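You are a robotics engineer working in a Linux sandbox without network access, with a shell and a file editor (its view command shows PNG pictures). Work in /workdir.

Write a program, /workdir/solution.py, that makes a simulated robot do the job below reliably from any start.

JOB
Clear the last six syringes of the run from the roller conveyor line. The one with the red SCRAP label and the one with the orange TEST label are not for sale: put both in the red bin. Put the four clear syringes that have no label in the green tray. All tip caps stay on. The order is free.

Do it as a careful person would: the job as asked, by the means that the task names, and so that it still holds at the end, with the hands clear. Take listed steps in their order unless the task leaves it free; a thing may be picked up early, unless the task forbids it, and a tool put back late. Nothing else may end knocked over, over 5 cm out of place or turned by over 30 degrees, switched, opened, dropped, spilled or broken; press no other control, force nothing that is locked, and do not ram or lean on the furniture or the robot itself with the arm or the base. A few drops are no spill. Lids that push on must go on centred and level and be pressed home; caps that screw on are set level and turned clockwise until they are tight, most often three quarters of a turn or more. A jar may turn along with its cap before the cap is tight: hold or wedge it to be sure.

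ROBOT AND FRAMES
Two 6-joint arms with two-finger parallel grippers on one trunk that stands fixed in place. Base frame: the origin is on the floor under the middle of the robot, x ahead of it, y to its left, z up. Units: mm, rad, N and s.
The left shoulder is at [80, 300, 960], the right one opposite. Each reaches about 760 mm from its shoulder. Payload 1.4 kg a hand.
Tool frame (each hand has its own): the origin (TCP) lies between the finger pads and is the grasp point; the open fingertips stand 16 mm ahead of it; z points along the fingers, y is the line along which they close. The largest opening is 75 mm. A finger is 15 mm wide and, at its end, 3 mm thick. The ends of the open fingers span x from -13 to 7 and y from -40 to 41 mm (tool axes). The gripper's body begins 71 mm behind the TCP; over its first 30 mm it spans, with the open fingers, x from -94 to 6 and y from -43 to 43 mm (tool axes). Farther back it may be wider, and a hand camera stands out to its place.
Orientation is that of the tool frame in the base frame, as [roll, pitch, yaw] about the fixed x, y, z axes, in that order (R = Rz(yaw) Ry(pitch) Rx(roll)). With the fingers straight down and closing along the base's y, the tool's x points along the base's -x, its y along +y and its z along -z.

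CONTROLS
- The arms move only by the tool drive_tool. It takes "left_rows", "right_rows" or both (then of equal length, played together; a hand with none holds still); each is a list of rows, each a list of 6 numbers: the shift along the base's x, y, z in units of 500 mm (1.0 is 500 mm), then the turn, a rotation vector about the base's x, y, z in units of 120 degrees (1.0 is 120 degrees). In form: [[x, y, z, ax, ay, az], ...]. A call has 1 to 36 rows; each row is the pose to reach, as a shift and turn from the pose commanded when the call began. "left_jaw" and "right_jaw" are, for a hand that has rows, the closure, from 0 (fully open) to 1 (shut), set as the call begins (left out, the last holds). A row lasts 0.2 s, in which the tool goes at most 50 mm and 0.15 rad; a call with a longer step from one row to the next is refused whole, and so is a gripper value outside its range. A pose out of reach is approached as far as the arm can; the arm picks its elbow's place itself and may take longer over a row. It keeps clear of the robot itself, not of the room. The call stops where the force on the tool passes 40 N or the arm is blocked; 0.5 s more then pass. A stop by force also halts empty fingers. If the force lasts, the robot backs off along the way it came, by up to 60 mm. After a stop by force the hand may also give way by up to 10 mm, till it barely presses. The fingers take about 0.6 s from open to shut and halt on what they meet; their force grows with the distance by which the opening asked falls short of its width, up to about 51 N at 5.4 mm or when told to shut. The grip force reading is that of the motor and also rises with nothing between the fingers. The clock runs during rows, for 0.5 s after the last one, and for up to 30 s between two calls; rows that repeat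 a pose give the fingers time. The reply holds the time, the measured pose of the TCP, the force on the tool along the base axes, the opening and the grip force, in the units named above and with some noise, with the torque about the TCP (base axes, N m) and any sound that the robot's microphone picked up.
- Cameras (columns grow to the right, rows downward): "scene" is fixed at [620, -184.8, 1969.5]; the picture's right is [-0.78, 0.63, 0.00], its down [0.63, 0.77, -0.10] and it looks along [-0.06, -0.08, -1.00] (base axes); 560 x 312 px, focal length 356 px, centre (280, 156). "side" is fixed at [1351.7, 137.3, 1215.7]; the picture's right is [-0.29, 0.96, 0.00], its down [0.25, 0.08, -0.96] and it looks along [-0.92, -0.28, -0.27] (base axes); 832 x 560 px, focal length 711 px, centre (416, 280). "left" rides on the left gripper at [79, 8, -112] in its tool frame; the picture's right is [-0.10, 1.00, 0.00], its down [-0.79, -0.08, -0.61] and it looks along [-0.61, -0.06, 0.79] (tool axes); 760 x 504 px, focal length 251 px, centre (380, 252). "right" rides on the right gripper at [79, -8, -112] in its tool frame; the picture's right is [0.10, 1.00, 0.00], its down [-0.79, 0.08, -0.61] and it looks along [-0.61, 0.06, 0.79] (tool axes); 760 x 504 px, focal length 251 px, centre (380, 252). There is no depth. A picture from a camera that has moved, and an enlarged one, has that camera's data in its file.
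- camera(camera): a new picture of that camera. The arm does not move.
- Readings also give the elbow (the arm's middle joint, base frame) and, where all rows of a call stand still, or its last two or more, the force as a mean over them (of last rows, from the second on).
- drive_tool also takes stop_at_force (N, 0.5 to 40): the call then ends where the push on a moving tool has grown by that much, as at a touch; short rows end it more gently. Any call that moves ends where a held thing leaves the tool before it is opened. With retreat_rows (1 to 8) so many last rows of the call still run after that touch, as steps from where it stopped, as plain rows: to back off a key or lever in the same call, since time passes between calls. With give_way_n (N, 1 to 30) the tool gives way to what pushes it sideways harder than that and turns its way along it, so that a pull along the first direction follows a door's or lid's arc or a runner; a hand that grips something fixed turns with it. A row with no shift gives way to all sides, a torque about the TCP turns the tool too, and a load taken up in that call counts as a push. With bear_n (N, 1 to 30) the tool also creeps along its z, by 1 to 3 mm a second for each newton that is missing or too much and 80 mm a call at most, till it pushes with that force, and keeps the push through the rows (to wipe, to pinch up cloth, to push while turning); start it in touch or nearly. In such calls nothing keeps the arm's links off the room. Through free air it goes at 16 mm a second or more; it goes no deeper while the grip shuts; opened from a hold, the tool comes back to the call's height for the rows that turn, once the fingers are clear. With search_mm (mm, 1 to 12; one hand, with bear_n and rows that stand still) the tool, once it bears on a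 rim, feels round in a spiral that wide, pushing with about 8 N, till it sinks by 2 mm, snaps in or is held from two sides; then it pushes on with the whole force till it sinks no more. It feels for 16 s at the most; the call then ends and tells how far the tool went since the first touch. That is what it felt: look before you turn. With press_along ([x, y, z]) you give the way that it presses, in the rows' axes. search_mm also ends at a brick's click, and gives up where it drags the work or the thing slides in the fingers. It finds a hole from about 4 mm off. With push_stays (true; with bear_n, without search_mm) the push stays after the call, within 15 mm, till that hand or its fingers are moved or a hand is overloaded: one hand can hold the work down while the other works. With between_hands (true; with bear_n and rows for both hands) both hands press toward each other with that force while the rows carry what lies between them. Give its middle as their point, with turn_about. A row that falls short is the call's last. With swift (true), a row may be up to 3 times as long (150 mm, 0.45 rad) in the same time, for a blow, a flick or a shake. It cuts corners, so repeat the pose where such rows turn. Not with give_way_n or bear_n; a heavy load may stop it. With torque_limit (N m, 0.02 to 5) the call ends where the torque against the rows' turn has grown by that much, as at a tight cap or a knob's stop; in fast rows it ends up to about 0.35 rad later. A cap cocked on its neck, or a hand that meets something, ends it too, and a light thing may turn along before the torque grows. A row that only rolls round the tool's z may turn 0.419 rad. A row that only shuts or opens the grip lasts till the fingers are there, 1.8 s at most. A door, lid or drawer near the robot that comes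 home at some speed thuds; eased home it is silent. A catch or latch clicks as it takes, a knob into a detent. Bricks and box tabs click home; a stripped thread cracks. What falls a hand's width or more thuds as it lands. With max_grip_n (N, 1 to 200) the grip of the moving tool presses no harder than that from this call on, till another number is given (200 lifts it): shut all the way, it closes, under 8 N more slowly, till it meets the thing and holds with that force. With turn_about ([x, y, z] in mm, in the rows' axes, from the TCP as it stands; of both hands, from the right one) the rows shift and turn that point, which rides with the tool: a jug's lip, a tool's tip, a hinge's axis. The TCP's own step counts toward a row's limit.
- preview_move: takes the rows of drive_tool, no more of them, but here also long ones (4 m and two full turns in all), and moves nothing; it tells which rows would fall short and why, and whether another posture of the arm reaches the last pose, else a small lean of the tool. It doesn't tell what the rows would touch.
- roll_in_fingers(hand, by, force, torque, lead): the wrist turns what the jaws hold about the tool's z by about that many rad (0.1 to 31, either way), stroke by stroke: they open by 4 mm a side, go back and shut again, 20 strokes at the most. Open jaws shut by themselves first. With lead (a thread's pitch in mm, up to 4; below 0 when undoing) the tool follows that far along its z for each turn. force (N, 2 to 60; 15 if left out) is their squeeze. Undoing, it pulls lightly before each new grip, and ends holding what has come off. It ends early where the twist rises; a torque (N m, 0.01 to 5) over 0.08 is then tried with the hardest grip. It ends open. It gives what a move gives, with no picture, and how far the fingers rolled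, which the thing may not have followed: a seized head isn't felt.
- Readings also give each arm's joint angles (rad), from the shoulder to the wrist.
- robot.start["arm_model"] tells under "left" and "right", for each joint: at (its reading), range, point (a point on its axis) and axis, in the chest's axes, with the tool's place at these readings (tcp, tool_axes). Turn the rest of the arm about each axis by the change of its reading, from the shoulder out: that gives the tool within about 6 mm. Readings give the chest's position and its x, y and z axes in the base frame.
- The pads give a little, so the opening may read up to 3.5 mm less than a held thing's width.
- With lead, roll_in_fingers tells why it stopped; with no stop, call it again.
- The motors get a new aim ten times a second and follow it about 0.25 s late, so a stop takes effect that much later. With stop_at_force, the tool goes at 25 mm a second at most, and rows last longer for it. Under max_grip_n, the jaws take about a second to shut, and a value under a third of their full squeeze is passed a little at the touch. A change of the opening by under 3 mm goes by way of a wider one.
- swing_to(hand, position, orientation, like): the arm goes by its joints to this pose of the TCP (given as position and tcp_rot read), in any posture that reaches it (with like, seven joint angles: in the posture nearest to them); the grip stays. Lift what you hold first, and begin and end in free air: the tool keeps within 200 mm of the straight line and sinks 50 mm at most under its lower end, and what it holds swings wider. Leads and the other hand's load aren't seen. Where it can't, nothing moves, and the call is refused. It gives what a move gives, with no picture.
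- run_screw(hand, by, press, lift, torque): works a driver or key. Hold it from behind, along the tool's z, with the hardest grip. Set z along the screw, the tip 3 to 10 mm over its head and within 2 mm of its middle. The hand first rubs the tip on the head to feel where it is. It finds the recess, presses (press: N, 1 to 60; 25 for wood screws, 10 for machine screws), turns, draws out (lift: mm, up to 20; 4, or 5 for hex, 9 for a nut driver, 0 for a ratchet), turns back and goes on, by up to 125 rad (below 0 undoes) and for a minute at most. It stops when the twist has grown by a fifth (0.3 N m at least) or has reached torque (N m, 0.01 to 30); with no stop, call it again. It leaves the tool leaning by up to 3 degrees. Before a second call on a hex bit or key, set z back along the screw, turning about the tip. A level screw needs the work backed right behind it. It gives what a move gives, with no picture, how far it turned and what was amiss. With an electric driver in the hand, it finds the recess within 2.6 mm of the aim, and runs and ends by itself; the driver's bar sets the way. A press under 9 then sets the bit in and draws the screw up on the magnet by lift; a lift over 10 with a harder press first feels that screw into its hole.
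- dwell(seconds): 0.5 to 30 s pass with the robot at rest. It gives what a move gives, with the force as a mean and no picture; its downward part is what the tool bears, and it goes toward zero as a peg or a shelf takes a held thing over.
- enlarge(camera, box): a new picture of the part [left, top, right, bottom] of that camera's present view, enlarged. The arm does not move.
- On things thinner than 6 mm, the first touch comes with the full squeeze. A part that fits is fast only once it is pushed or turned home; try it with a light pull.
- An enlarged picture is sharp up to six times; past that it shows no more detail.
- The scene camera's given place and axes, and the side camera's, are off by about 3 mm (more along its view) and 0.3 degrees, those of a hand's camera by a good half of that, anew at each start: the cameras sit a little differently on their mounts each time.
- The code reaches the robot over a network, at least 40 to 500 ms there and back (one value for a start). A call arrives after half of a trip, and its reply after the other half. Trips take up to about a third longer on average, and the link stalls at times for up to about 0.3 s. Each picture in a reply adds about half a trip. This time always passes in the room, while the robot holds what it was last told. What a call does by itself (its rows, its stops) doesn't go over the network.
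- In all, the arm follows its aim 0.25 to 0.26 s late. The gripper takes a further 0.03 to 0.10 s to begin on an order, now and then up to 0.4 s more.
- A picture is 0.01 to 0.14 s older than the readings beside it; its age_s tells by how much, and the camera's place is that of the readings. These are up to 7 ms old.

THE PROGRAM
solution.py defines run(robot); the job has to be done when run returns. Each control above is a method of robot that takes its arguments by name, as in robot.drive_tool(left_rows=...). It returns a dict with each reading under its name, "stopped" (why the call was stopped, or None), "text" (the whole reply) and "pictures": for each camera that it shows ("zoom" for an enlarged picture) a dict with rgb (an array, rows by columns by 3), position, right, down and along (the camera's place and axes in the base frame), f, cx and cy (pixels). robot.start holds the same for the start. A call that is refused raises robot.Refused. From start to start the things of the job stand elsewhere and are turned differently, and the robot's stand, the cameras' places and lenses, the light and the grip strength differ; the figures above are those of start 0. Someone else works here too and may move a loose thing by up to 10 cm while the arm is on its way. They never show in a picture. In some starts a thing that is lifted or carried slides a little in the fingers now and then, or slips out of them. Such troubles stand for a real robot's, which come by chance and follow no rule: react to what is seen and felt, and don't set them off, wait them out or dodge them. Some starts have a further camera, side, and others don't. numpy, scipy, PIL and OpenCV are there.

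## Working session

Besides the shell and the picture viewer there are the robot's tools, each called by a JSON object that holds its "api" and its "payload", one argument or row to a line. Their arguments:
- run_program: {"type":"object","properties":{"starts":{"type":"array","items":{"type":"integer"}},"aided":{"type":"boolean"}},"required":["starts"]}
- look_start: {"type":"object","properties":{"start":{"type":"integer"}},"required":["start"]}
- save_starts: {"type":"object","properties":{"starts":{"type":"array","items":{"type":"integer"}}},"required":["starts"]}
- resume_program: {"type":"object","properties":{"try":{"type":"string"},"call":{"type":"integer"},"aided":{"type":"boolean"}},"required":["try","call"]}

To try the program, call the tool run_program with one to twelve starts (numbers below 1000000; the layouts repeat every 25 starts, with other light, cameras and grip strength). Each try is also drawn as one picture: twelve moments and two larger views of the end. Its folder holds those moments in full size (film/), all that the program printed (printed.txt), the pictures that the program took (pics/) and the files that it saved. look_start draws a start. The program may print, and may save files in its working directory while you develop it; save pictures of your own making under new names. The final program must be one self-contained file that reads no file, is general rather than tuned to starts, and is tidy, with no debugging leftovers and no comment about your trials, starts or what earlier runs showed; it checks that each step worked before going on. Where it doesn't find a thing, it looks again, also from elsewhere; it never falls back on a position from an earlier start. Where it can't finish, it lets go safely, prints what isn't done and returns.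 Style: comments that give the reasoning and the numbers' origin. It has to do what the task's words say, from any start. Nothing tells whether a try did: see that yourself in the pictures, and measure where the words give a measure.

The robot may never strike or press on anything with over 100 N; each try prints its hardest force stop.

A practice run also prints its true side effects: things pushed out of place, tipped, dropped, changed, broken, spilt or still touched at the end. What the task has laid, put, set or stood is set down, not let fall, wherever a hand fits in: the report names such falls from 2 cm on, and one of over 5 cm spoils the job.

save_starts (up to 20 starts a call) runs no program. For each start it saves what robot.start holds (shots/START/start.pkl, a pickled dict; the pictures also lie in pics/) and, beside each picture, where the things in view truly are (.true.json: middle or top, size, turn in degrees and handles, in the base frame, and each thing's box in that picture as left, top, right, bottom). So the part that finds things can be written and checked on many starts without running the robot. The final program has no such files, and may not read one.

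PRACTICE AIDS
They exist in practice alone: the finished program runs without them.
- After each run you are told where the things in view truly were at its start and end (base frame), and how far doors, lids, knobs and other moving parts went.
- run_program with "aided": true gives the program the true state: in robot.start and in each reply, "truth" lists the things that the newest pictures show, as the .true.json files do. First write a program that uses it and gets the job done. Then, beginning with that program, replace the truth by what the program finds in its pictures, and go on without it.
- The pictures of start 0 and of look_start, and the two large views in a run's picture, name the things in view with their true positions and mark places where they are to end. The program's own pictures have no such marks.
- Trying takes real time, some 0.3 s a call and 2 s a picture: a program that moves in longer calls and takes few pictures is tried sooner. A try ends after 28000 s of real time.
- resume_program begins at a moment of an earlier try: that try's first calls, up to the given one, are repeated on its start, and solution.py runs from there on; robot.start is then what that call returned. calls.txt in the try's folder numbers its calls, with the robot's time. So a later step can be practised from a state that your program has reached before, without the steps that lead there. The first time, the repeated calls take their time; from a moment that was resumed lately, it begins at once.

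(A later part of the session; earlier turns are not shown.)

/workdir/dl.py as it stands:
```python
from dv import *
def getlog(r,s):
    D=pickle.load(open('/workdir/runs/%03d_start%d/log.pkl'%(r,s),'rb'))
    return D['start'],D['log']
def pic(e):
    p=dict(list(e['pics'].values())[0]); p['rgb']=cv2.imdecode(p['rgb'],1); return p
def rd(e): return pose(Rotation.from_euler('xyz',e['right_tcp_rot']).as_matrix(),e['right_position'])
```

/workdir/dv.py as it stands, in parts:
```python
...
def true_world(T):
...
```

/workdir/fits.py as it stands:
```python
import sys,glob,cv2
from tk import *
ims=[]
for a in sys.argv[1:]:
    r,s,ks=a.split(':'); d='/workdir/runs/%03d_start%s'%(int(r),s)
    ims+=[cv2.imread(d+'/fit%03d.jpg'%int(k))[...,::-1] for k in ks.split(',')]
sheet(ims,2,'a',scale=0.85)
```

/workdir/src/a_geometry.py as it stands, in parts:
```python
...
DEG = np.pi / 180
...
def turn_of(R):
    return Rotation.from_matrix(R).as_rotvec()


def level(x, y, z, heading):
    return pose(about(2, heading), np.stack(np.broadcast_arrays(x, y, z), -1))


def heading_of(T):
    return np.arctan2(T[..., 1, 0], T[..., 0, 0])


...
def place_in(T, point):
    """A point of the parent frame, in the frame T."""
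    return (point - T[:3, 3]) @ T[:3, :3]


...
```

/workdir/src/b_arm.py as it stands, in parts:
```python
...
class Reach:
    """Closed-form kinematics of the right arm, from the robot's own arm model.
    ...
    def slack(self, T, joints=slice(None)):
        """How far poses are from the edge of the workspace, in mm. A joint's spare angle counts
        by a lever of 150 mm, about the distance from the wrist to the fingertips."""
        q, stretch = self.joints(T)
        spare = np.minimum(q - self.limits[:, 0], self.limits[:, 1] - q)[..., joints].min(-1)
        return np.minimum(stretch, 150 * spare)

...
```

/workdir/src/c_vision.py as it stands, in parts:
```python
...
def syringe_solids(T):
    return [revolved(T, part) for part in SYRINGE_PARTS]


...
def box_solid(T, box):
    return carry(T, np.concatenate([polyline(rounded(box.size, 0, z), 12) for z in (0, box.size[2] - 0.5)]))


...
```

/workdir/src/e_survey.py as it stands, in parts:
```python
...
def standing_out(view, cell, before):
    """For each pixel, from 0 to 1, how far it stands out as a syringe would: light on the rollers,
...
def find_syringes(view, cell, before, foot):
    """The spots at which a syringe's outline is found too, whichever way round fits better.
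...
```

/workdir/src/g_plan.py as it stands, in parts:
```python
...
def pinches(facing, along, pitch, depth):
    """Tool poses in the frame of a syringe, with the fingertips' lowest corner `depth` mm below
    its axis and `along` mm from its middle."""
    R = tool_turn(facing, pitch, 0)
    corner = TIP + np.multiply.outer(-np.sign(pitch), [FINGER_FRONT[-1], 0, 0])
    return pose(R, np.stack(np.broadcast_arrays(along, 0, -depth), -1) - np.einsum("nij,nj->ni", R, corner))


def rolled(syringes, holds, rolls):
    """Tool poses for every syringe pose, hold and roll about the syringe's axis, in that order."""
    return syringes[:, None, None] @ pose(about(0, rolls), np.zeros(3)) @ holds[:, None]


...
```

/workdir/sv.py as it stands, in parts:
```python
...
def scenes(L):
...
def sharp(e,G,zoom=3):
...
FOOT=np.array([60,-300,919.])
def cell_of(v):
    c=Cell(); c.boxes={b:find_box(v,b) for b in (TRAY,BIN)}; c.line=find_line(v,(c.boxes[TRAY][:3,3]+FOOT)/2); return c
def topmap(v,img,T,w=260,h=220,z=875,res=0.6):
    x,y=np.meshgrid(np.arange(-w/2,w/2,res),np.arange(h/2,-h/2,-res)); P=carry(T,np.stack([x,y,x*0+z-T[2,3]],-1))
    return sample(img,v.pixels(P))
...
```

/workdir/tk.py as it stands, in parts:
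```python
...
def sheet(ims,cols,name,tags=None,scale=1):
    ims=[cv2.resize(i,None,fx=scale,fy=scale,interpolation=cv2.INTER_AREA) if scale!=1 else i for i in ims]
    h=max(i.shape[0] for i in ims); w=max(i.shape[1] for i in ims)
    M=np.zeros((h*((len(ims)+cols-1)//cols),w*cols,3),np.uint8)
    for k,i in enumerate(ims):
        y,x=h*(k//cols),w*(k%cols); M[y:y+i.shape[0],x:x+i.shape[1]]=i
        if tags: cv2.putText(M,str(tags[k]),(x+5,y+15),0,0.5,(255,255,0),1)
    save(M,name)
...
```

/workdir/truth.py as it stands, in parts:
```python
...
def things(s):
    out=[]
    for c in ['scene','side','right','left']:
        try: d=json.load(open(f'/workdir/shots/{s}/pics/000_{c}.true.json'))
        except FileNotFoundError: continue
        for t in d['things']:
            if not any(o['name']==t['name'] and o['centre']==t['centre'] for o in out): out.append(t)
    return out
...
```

View /workdir/view/a.png

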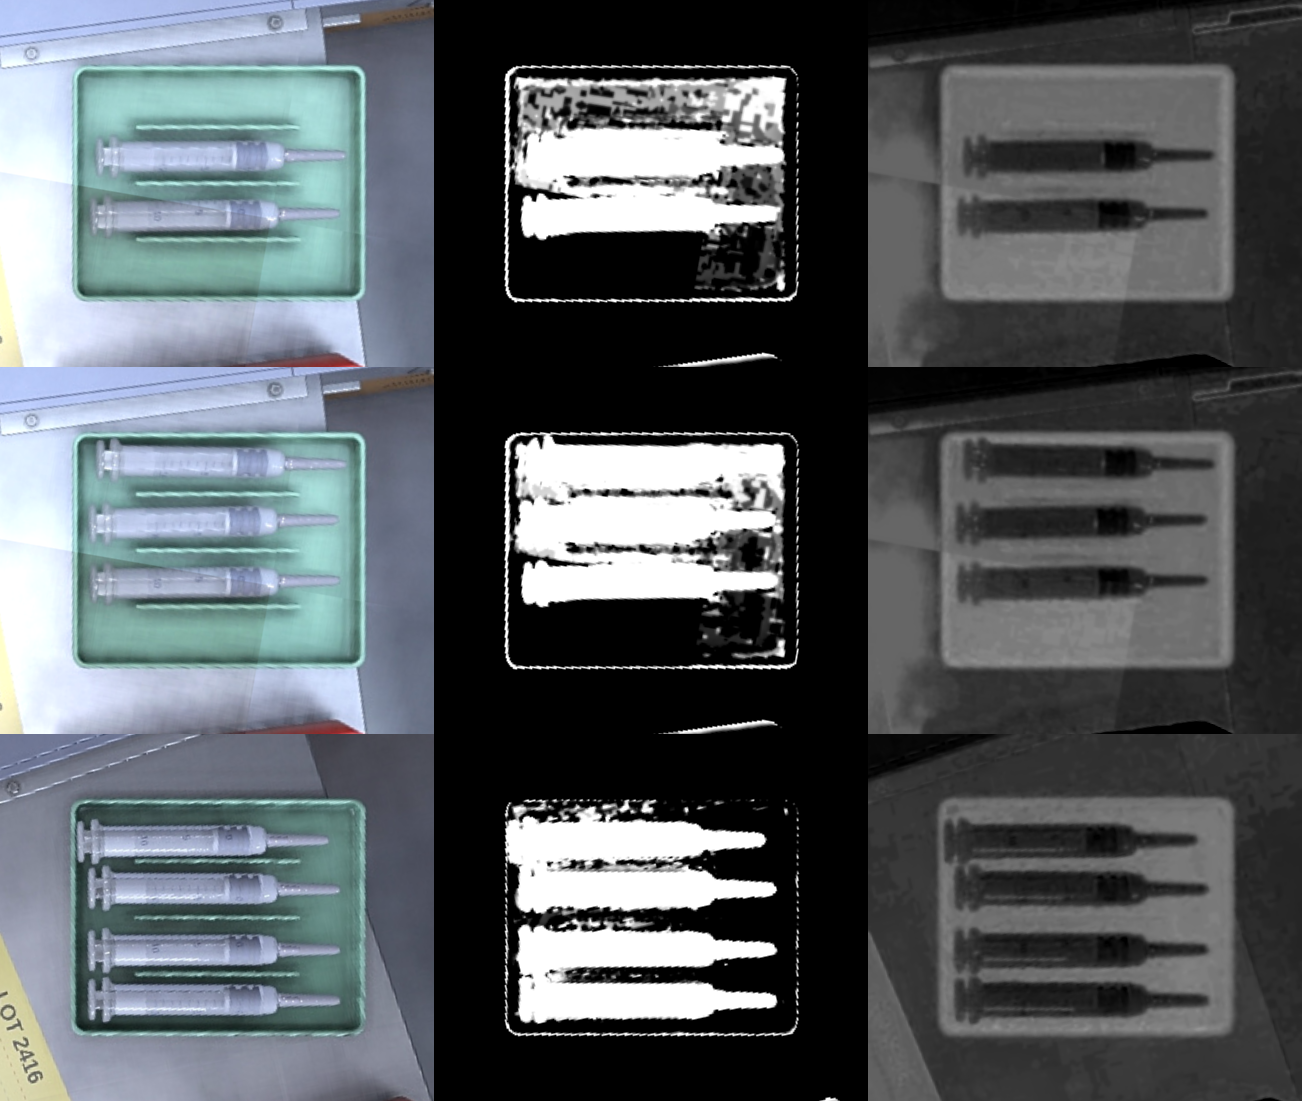

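```bash
cd /workdir; grep -v -e spot -e find_box -e find_line -e ' down ' runs/012_start25/notes.txt | cut -c1-110 | head -150; grep -B8 -A6 TROUBLE runs/012_start29/notes.txt | grep -v spot
```

```text
  0.0  fit 0 find_mount 0.90 0.76 [ 0.5 -0.1 -0.5] [0. 0. 0.]
  3.0 survey 6 [(682.0, -84.0, 25), (571.0, 48.0, 45)]
  3.0 --- [ 759. -303.  890.] False
 11.3  fit 1 sight* 0.83 0.37 [ 1.5 -4.1  6.1] [ 2.2 -2.4 -0.3]
 11.3  fit 2 sight_syringe* 0.39 0.29 [-0.4 -0.   0. ] [0. 0. 0.]
 11.3 TROUBLE a syringe is not where it was
 21.3 survey 6 [(682.0, -84.0, 25), (571.0, 48.0, 45)]
 21.3 --- [ 758. -303.  890.] False
 28.9  fit 3 sight* 0.84 0.48 [ 0.  -1.2  1.6] [-0.  -0.1 -0.1]
 28.9  fit 4 sight_syringe* 0.40 0.28 [-0.4  0.1  0. ] [0. 0. 0.]
 28.9 TROUBLE a syringe is not where it was
 38.2 survey 6 [(682.0, -84.0, 25), (571.0, 48.0, 45)]
 38.2 --- [ 713. -348.  890.] True
 46.1  fit 5 sight* 0.79 0.39 [ 1.3 -0.6 -1.4] [-0.2 -0.4 -0.1]
 46.1  fit 6 sight_syringe* 0.80 0.27 [-0.9  0.9  0. ] [0. 0. 0.]
 46.1 label True 0.62
 46.1 grasp [-42. -45. -10.] 29.0 17.0
 49.6  fit 7 sight* 0.69 0.21 [ 0.3 -0.1 -0.5] [-0.1  0.1 -0.1]
 49.6  fit 8 sight_syringe* 0.82 0.30 [ 0.3 -0.2  0. ] [0. 0. 0.]
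 51.0  fit 9 sight* 0.73 0.41 [-0.2  1.6  1.2] [0.1 0.1 0.1]
 51.0  fit 10 sight_syringe* 0.82 0.27 [-0.2  0.2  0. ] [0. 0. 0.]
 53.8 pressed [ 2.8 -1.2  2.7]
 55.9 shut 17.0 [ 2.6 -0.   1.3]
 58.1 release 10 [ 0.  -0.   5.8] [ 12. -47.   0.] 74.0
 64.1  fit 11 sight* 0.73 0.52 [-2.9  1.7  0.5] [-0.1  1.2  0.6]
 64.1 release 10 [ 0. -0.  6.] [ 12. -47.   0.] 71.0
 66.7  fit 12 sight* 0.73 0.55 [-0.6  0.3 -0.7] [-0.1  0.1 -0. ]
 66.7 release 10 [ 0.  -0.   6.1] [ 12. -47.   0.] 71.0
 76.6 opened 25.0
 83.2 survey 6 [(682.0, -84.0, 25), (571.0, 48.0, 45)]
 83.2 --- [ 671. -396.  890.] False
 90.3  fit 13 sight* 0.79 0.15 [ 0.3 -2.3 -3.4] [-0.   0.1 -0.3]
 90.3  fit 14 sight_syringe* 0.83 0.27 [-1.7  1.6  0. ] [0. 0. 0.]
 90.3 label False 0.0
 90.3 grasp [-38. -45.  -0.] 29.0 32.0
 92.6  fit 15 sight* 0.72 0.12 [ 0.2 -1.1 -0.3] [ 0.2  0.1 -0.2]
 92.6  fit 16 sight_syringe* 0.86 0.30 [-0.3  0.3  0. ] [0. 0. 0.]
 95.0 pressed [ 1.6 -0.   2.3]
 97.1 shut 17.0 [ 1.4 -0.9  1.8]
 98.7 release 9 [0.  0.  7.4] [  4. -46.   0.] 38.0
102.2  fit 17 sight* 0.73 0.57 [-0.8  8.3  4.1] [-1.1  0.1  0.5]
102.2 release 10 [ 0.  -0.   7.2] [  4. -46.   0.] 35.0
104.8  fit 18 sight* 0.70 0.40 [-2.1 -1.9 -0.6] [ 0.6 -0.3 -0.2]
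104.8 release 9 [0.  0.  7.2] [  4. -46.   0.] 39.0
110.5 opened 24.7
117.0 survey 6 [(682.0, -83.0, 25), (571.0, 48.0, 45)]
117.0 --- [ 621. -435.  890.] False
123.7  fit 19 sight* 0.87 0.40 [-0.7  0.4  0.5] [-0.1 -0.  -0.1]
123.7  fit 20 sight_syringe* 0.83 0.30 [ 2.8 -2.9  0. ] [0. 0. 0.]
123.7 label False 0.0
123.7 grasp [-33. -45.  -0.] 29.0 74.0
125.9  fit 21 sight* 0.87 0.40 [-0.4 -0.1 -0. ] [0.  0.1 0.1]
125.9  fit 22 sight_syringe* 0.85 0.29 [ 0.3 -0.4  0. ] [0. 0. 0.]
128.4 pressed [ 2.9 -0.1  0.9]
130.6 shut 17.0 [ 3.3 -0.7  0.3]
132.4 release 10 [0. 0. 9.] [  8. -48.   0.] 44.0
136.9  fit 23 sight* 0.74 0.49 [-0.5  1.4  1.9] [-0.8  0.3  0.5]
136.9 release 11 [ 0.  -0.   9.1] [  8. -48.   0.] 41.0
139.4  fit 24 sight* 0.71 0.48 [-0.4 -1.  -0.6] [0.2 0.  0.1]
139.4 release 11 [-0.   0.   9.1] [  8. -48.   0.] 41.0
144.9 opened 25.0
151.2 survey 6 [(682.0, -84.0, 25), (571.0, 48.0, 45)]
151.2 --- [ 581. -485.  890.] False
157.9  fit 25 sight* 0.89 0.52 [-0.4  0.1  0.5] [-0.1  0.   0.1]
157.9  fit 26 sight_syringe* 0.83 0.24 [-1.1  0.9  0. ] [0. 0. 0.]
157.9 label False 0.0
157.9 grasp [-27. -45.  -0.] 29.0 111.0
160.1  fit 27 sight* 0.89 0.54 [ 0.3  0.5 -0.4] [0.1 0.1 0.1]
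160.1  fit 28 sight_syringe* 0.85 0.31 [-0.2  0.2  0. ] [0. 0. 0.]
162.6 pressed [ 3.3 -1.8  1.4]
164.8 shut 16.9 [ 3.1 -3.3  1.2]
166.5 release 13 [ 0.   0.  10.2] [ 10. -46.  12.] 33.0
171.6  fit 29 sight* 0.78 0.49 [0.3 0.2 0.7] [-0.1 -0.3 -0.1]
171.6 release 13 [ 0.   0.  10.1] [ 10. -46.  12.] 33.0
174.3  fit 30 sight* 0.71 0.46 [ 0.6 -2.7 -0.3] [-0.1  0.1 -0.1]
174.3 release 14 [ 0.   0.  10.5] [  9. -47.  12.] 33.0
179.8 opened 24.9
186.0 survey 6 [(682.0, -84.0, 25), (571.0, 48.0, 45)]
186.0 --- [ 533. -527.  890.] True
193.1  fit 31 sight* 0.88 0.56 [-0.1 -1.6  2. ] [-0.3 -0.2  0.1]
193.1  fit 32 sight_syringe* 0.75 0.22 [-1.  1.  0.] [0. 0. 0.]
193.1 label True 0.46
193.1 grasp [-20. -45.  -0.] 7.0 125.0
195.2  fit 33 sight* 0.92 0.59 [-0.5 -0.8 -0.6] [0.1 0.3 0.1]
195.2  fit 34 sight_syringe* 0.76 0.21 [-0.4  0.5  0. ] [0. 0. 0.]
197.8 pressed [ 3.3 -1.3  1.2]
199.9 shut 16.5 [ 3.1 -2.9  0.8]
201.5 release 12 [0.  0.  8.1] [ 12. -47.  12.] 55.0
208.3  fit 35 sight* 0.76 0.46 [ 1.3  0.2 -0.3] [ 0.6 -0.   0. ]
208.3 release 11 [0. 0. 8.] [ 12. -47.  12.] 55.0
210.8  fit 36 sight* 0.78 0.49 [ 1.1 -1.4  0.2] [-0.  -0.1 -0.2]
210.8 release 11 [0.  0.  8.1] [ 12. -47.  12.] 55.0
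220.6 opened 25.2
228.1 survey 6 [(682.0, -84.0, 25), (571.0, 48.0, 45)]
228.1 --- [ 749. -294.  890.] False
235.4  fit 37 sight* 0.91 0.59 [2.8 1.2 2.9] [ 0.7 -0.3  0.3]
235.4  fit 38 sight_syringe* 0.85 0.28 [ 8.5 -8.6  0. ] [0. 0. 0.]
235.4 label False 0.0
235.4 grasp [-46. -45. -28.] 29.0 17.0
238.7  fit 39 sight* 0.89 0.57 [-0.5  0.1 -0.1] [0.  0.2 0.1]
238.7  fit 40 sight_syringe* 0.87 0.40 [ 0.6 -0.7  0. ] [0. 0. 0.]
240.1  fit 41 sight* 0.94 0.65 [0.3 0.  0. ] [-0.  -0.  -0.1]
240.1  fit 42 sight_syringe* 0.86 0.33 [ 0.  -0.1  0. ] [0. 0. 0.]
242.6 pressed [5.4 1.7 9.6]
244.4 CALL 195 stopped in row 3 (right hand): the held thing left the tool; the commanded pose is now the meas
244.4 TROUBLE a move was stopped (stopped in row 3 (right hand): the held thing left the tool; the commanded p
255.7 survey 6 [(682.0, -84.0, 25), (571.0, 48.0, 45)]
255.7 --- [ 763. -308.  890.] False
262.9  fit 43 sight* 0.95 0.62 [-1.7  1.5  0.5] [-0.2  0.   0.1]
262.9  fit 44 sight_syringe* 0.87 0.28 [-2.4  2.2  0. ] [0. 0. 0.]
262.9 label False 0.0
262.9 grasp [-46. -45. -30.] 29.0 21.0
265.4  fit 45 sight* 0.95 0.66 [ 0.6  2.2 -0.9] [0.  0.  0.2]
265.4  fit 46 sight_syringe* 0.88 0.33 [-0.3  0.2  0. ] [0. 0. 0.]
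267.7 pressed [ 6.1 -1.  10.2]
269.9 shut 16.7 [ 4.7 -2.3  5.8]
272.1 release 20 [ 0.   0.  15.5] [  4. -48.  -6.] 37.0
276.6  fit 47 sight* 0.50 0.37 [ 0.8  4.7 -1.2] [-0.1 -0.2  0.1]
276.6 TROUBLE the green tray does not look as expected
281.6 survey 5 [(682.0, -84.0, 25), (571.0, 48.0, 45)]
281.6 release 20 [ 0.   0.  15.5] [  4. -48.  -6.] 37.0
287.2  fit 48 sight* 0.51 0.39 [-0.6  4.3 -3.1] [-0.2 -0.3  0. ]
287.2 TROUBLE the green tray does not look as expected
292.3  fit 49 sight* 0.99 0.91 [ 1.4 -5.6  1. ] [ 0.5 -0.1  0.3]
299.9 TROUBLE something is in the way of the syringe
304.9  fit 50 sight* 1.00 0.96 [-0.1  2.7  0.5] [-0.2 -0.1 -0.1]
309.0 TROUBLE something is in the way of the syringe
314.1  fit 51 sight* 0.99 0.89 [ 0.4  0.3 -0.4] [-0.   0.2 -0. ]
317.9 TROUBLE something is in the way of the syringe
322.4  fit 52 sight* 1.00 0.98 [ 0.1 -0.6  0.7] [ 0.1 -0.1 -0.1]
338.3 opened 24.5
348.0 survey 6 [(682.0, -84.0, 25), (571.0, 48.0, 45)]
348.0 --- [ 763. -308.  890.] False
355.5  fit 53 sight* 0.98 0.89 [-0.5 -1.6  0. ] [-0.1  0.  -0.4]
355.5  fit 54 sight_syringe* 0.93 0.40 [ 1.3 -1.4  0. ] [0. 0. 0.]
355.5 label False 0.0
355.5 grasp [-46. -45. -30.] 29.0 16.0
358.6  fit 55 sight* 0.93 0.57 [-0.4  0.5 -1.3] [-0.3  0.1 -0.1]
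358.6  fit 56 sight_syringe* 0.99 0.98 [ 1.  -1.1  0. ] [0. 0. 0.]
361.1 pressed [ 5.1 -1.2 10.9]
363.2 CALL 271 stopped in row 4 (right hand): the held thing left the tool; the commanded pose is now the meas
363.2 TROUBLE a move was stopped (stopped in row 4 (right hand): the held thing left the tool; the commanded p
374.5 survey 6 [(682.0, -84.0, 25), (571.0, 48.0, 45)]
374.5 --- [ 770. -315.  890.] False
382.0  fit 57 sight* 0.94 0.70 [-1.3  1.5  0.2] [-0.1  0.1  0.3]
382.0  fit 58 sight_syringe* 0.95 0.58 [-2.2  1.9  0. ] [0. 0. 0.]
382.0 label False 0.0
382.0 grasp [-45. -45. -32.] 29.0 21.0
384.6  fit 59 sight* 0.92 0.62 [0.2 2.7 0.1] [ 0.1 -0.1  0.2]
384.6  fit 60 sight_syringe* 0.97 0.96 [-0.1 -0.1  0. ] [0. 0. 0.]
218.7  fit 27 sight* 0.89 0.37 [ 0.6 -0.1 -0.2] [0.3 0.  0.1]
218.7  fit 28 sight_syringe* 0.79 0.22 [-0.1 -0.   0. ] [0. 0. 0.]
222.4 pressed [-0.1 -0.4  0.8]
225.2 shut 16.8 [-0.3 -1.7  0.2]
227.1 release 20 [ 0.   0.  15.5] [-22. -39.   0.] 40.0
235.3  fit 29 sight* 0.74 0.52 [-0.2  0.8 -3.6] [-0.2 -0.4  0.5]
235.3 release 20 [ 0.   0.  15.5] [-22. -39.   0.] 43.0
239.0  fit 30 sight* 0.53 0.38 [-0.1 -1.1  0.7] [ 0.   0.1 -0.2]
239.0 TROUBLE the green tray does not look as expected
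250.3  fit - find_box 0.90 0.80
250.3  fit - find_box 0.73 0.68
```

```bash
cd /workdir; python fits.py 12:25:2,42,47,49 12:29:30 12:38:3
```

```text
(no output)
```

View /workdir/view/a.png

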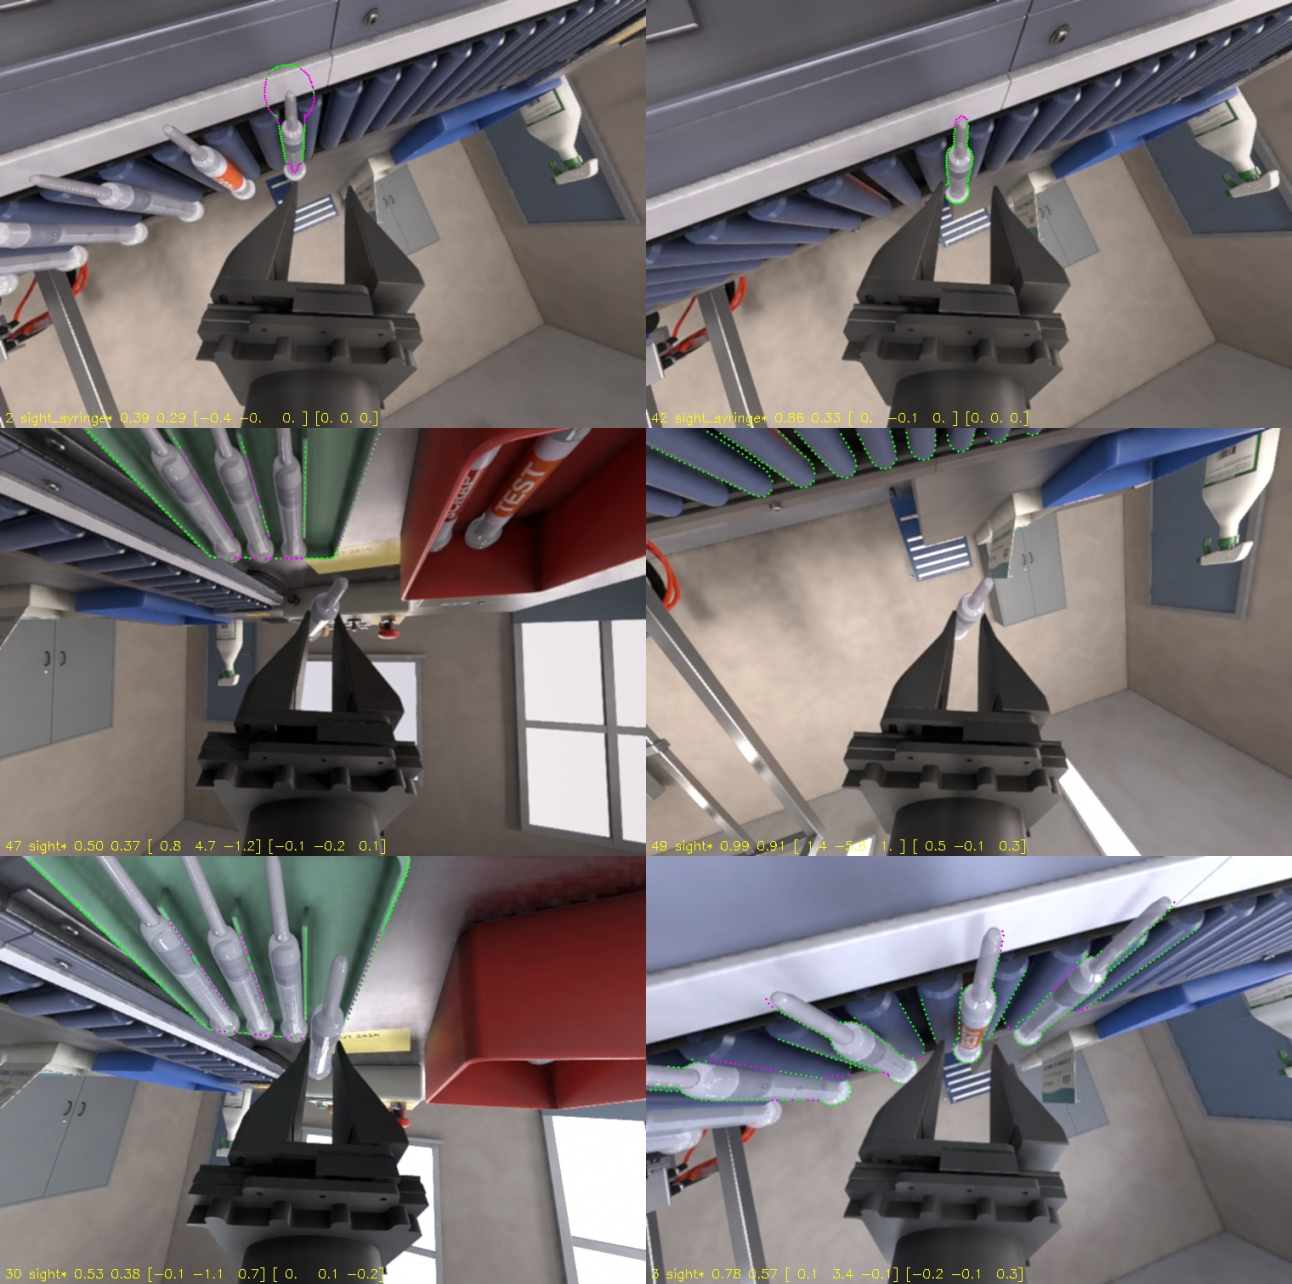

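```bash
cd /workdir; cat > t_far.py <<'EOF'
from dl import *
st,L=getlog(12,25); R=Reach(st); print(R.limits.round(2),R.wrist.round(1),R.links.round(1),R.foot)
for r,s in ((12,25),(12,38)):
    st,L=getlog(r,s); R=Reach(st)
    e=[e for e in L if 'state' in e and e['state']['line'] is not None][-8]; S=e['state']
    print('shift',S['shift'].round(1),np.degrees(turn_of(S['twist'])).round(1))
for lay in (0,13):
    W=true_world(TR.things(lay))
    print([ (place_in(W['line'],T[:3,3]).round(0).tolist()) for T,n in W['syr']])
    T=max((T for T,n in W['syr']),key=lambda T:T[0,3]); print(T[:3,3],heading_of(T)/DEG)
    for facing,pitches in ((0,(-45,-50)),(np.pi,(20,30))):
      for pitch in pitches:
        for along in (22,):
            print('facing',facing,'pitch',pitch,'along',along)
            for yaw in (0,10,20,30):
                H=pinches(np.array([facing+yaw*DEG]),np.array([along]),np.array([pitch*DEG]),1.5)
                tools=rolled(T[None],H,np.array([0,5,10,15,20,25,30])*DEG*-1)[0,0]
                t2=rolled(T[None],H,np.array([0,5,10,15,20,25,30])*DEG)[0,0]
                print('  yaw',yaw,R.slack(tools).round(),R.slack(t2).round()[-1])
EOF
python t_far.py
```

```text
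[[-2.58  3.02]
 [-1.54  2.06]
 [ 0.03  3.05]
 [-1.54  1.54]
 [ 0.03  3.11]
 [-2.06  2.06]] [ -44.    -0.  -166.4] [264.  252.2  73.9] [  60.2 -300.3  919.1]
shift [-2.5  4.4 -9. ] [ 2.1 -2.4 -0.3]
shift [ 4.8 -1.6 -0.7] [-1.7 -1.1  0.5]
[[2.0, -206.0, 11.0], [2.0, -79.0, 11.0], [3.0, -16.0, 11.0], [3.0, 48.0, 11.0], [7.0, -143.0, 11.0], [7.0, 111.0, 11.0]]
[ 763.28568709 -309.27928407  890.3       ] 135.0
facing 0 pitch -45 along 22
  yaw 0 [-72. -57. -42. -27. -13.   1.  15.] -158.0
  yaw 10 [-54. -39. -24. -10.   4.  18.  31.] -141.0
  yaw 20 [-40. -25. -11.   4.  18.  31.  43.] -129.0
  yaw 30 [-31. -16.  -1.  13.  26.  39.  51.] -122.0
facing 0 pitch -50 along 22
  yaw 0 [-56. -42. -28. -14.  -0.  13.  26.] -138.0
  yaw 10 [-36. -22.  -8.   6.  19.  32.  44.] -119.0
  yaw 20 [-21.  -6.   7.  21.  34.  46.  57.] -106.0
  yaw 30 [-10.   4.  18.  31.  44.  55.  66.] -99.0
facing 3.141592653589793 pitch 20 along 22
  yaw 0 [-92. -76. -61. -45. -30. -25. -22.] -182.0
  yaw 10 [-76. -61. -58. -57. -55. -52. -48.] -168.0
  yaw 20 [-89. -88. -87. -85. -82. -79. -75.] -157.0
  yaw 30 [-118. -117. -115. -113. -110. -106. -101.] -150.0
facing 3.141592653589793 pitch 30 along 22
  yaw 0 [-64. -49. -35. -26. -24. -20. -16.] -149.0
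  yaw 10 [-62. -60. -57. -55. -51. -47. -42.] -130.0
  yaw 20 [-91. -88. -86. -82. -78. -73. -68.] -115.0
  yaw 30 [-119. -116. -113. -109. -105.  -99.  -94.] -122.0
[[2.0, -206.0, 11.0], [2.0, -79.0, 11.0], [3.0, -16.0, 11.0], [3.0, 48.0, 11.0], [7.0, -143.0, 11.0], [7.0, 111.0, 11.0]]
[ 763.28568709 -309.27928407  890.3       ] 135.0
facing 0 pitch -45 along 22
  yaw 0 [-72. -57. -42. -27. -13.   1.  15.] -158.0
  yaw 10 [-54. -39. -24. -10.   4.  18.  31.] -141.0
  yaw 20 [-40. -25. -11.   4.  18.  31.  43.] -129.0
  yaw 30 [-31. -16.  -1.  13.  26.  39.  51.] -122.0
facing 0 pitch -50 along 22
  yaw 0 [-56. -42. -28. -14.  -0.  13.  26.] -138.0
  yaw 10 [-36. -22.  -8.   6.  19.  32.  44.] -119.0
  yaw 20 [-21.  -6.   7.  21.  34.  46.  57.] -106.0
  yaw 30 [-10.   4.  18.  31.  44.  55.  66.] -99.0
facing 3.141592653589793 pitch 20 along 22
  yaw 0 [-92. -76. -61. -45. -30. -25. -22.] -182.0
  yaw 10 [-76. -61. -58. -57. -55. -52. -48.] -168.0
  yaw 20 [-89. -88. -87. -85. -82. -79. -75.] -157.0
  yaw 30 [-118. -117. -115. -113. -110. -106. -101.] -150.0
facing 3.141592653589793 pitch 30 along 22
  yaw 0 [-64. -49. -35. -26. -24. -20. -16.] -149.0
  yaw 10 [-62. -60. -57. -55. -51. -47. -42.] -130.0
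  yaw 20 [-91. -88. -86. -82. -78. -73. -68.] -115.0
  yaw 30 [-119. -116. -113. -109. -105.  -99.  -94.] -122.0
```

```bash
cd /workdir; grep spot runs/012_start25/notes.txt | head -9; cat > t1.py <<'EOF'
from sv import *
ims=[]
for r,s,k in ((12,25,0),(12,30,3),(12,48,0)):
    st,L=getlog(r,s); S=list(scenes(L)); v=sharp(*S[k]); c=cell_of(v); T=c.line@level(0,0,0,np.pi/2)
    v0=sharp(*S[0]); c0=cell_of(v0); c0.syringes=list(find_syringes(v0,c0,None,FOOT))
    before=(v0,[box_solid(T_, box) for box, T_ in c0.boxes.items()]+[solid for s_ in c0.syringes for solid in syringe_solids(s_.pose)])
    g=lambda im:cv2.cvtColor(np.uint8(np.clip(im,0,1)*255),cv2.COLOR_GRAY2RGB)
    ims+=[topmap(v,v.rgb,T,700,260,890,1),g(topmap(v,standing_out(v,c,before if k else None),T,700,260,890,1))]
sheet(ims,2,'a')
EOF
python t1.py
```

```text
  3.0 spot [ 525. -519.  890.] 135 0.76 0.89 L0.59
  3.0 spot [ 709. -343.  890.] 135 0.76 0.87 L0.71
  3.0 spot [ 618. -432.  890.] 135 0.73 0.78 L0.00
  3.0 spot [ 574. -478.  890.] 135 0.72 0.90 L0.00
  3.0 spot [ 663. -387.  890.] 135 0.69 0.88 L0.00
  3.0 spot [ 748. -293.  890.] -45 0.67 0.62 L0.00
 21.3 spot [ 709. -343.  890.] 135 0.75 0.88 L0.72
 21.3 spot [ 525. -519.  890.] 135 0.75 0.88 L0.59
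 21.3 spot [ 618. -432.  890.] 135 0.73 0.78 L0.00
```

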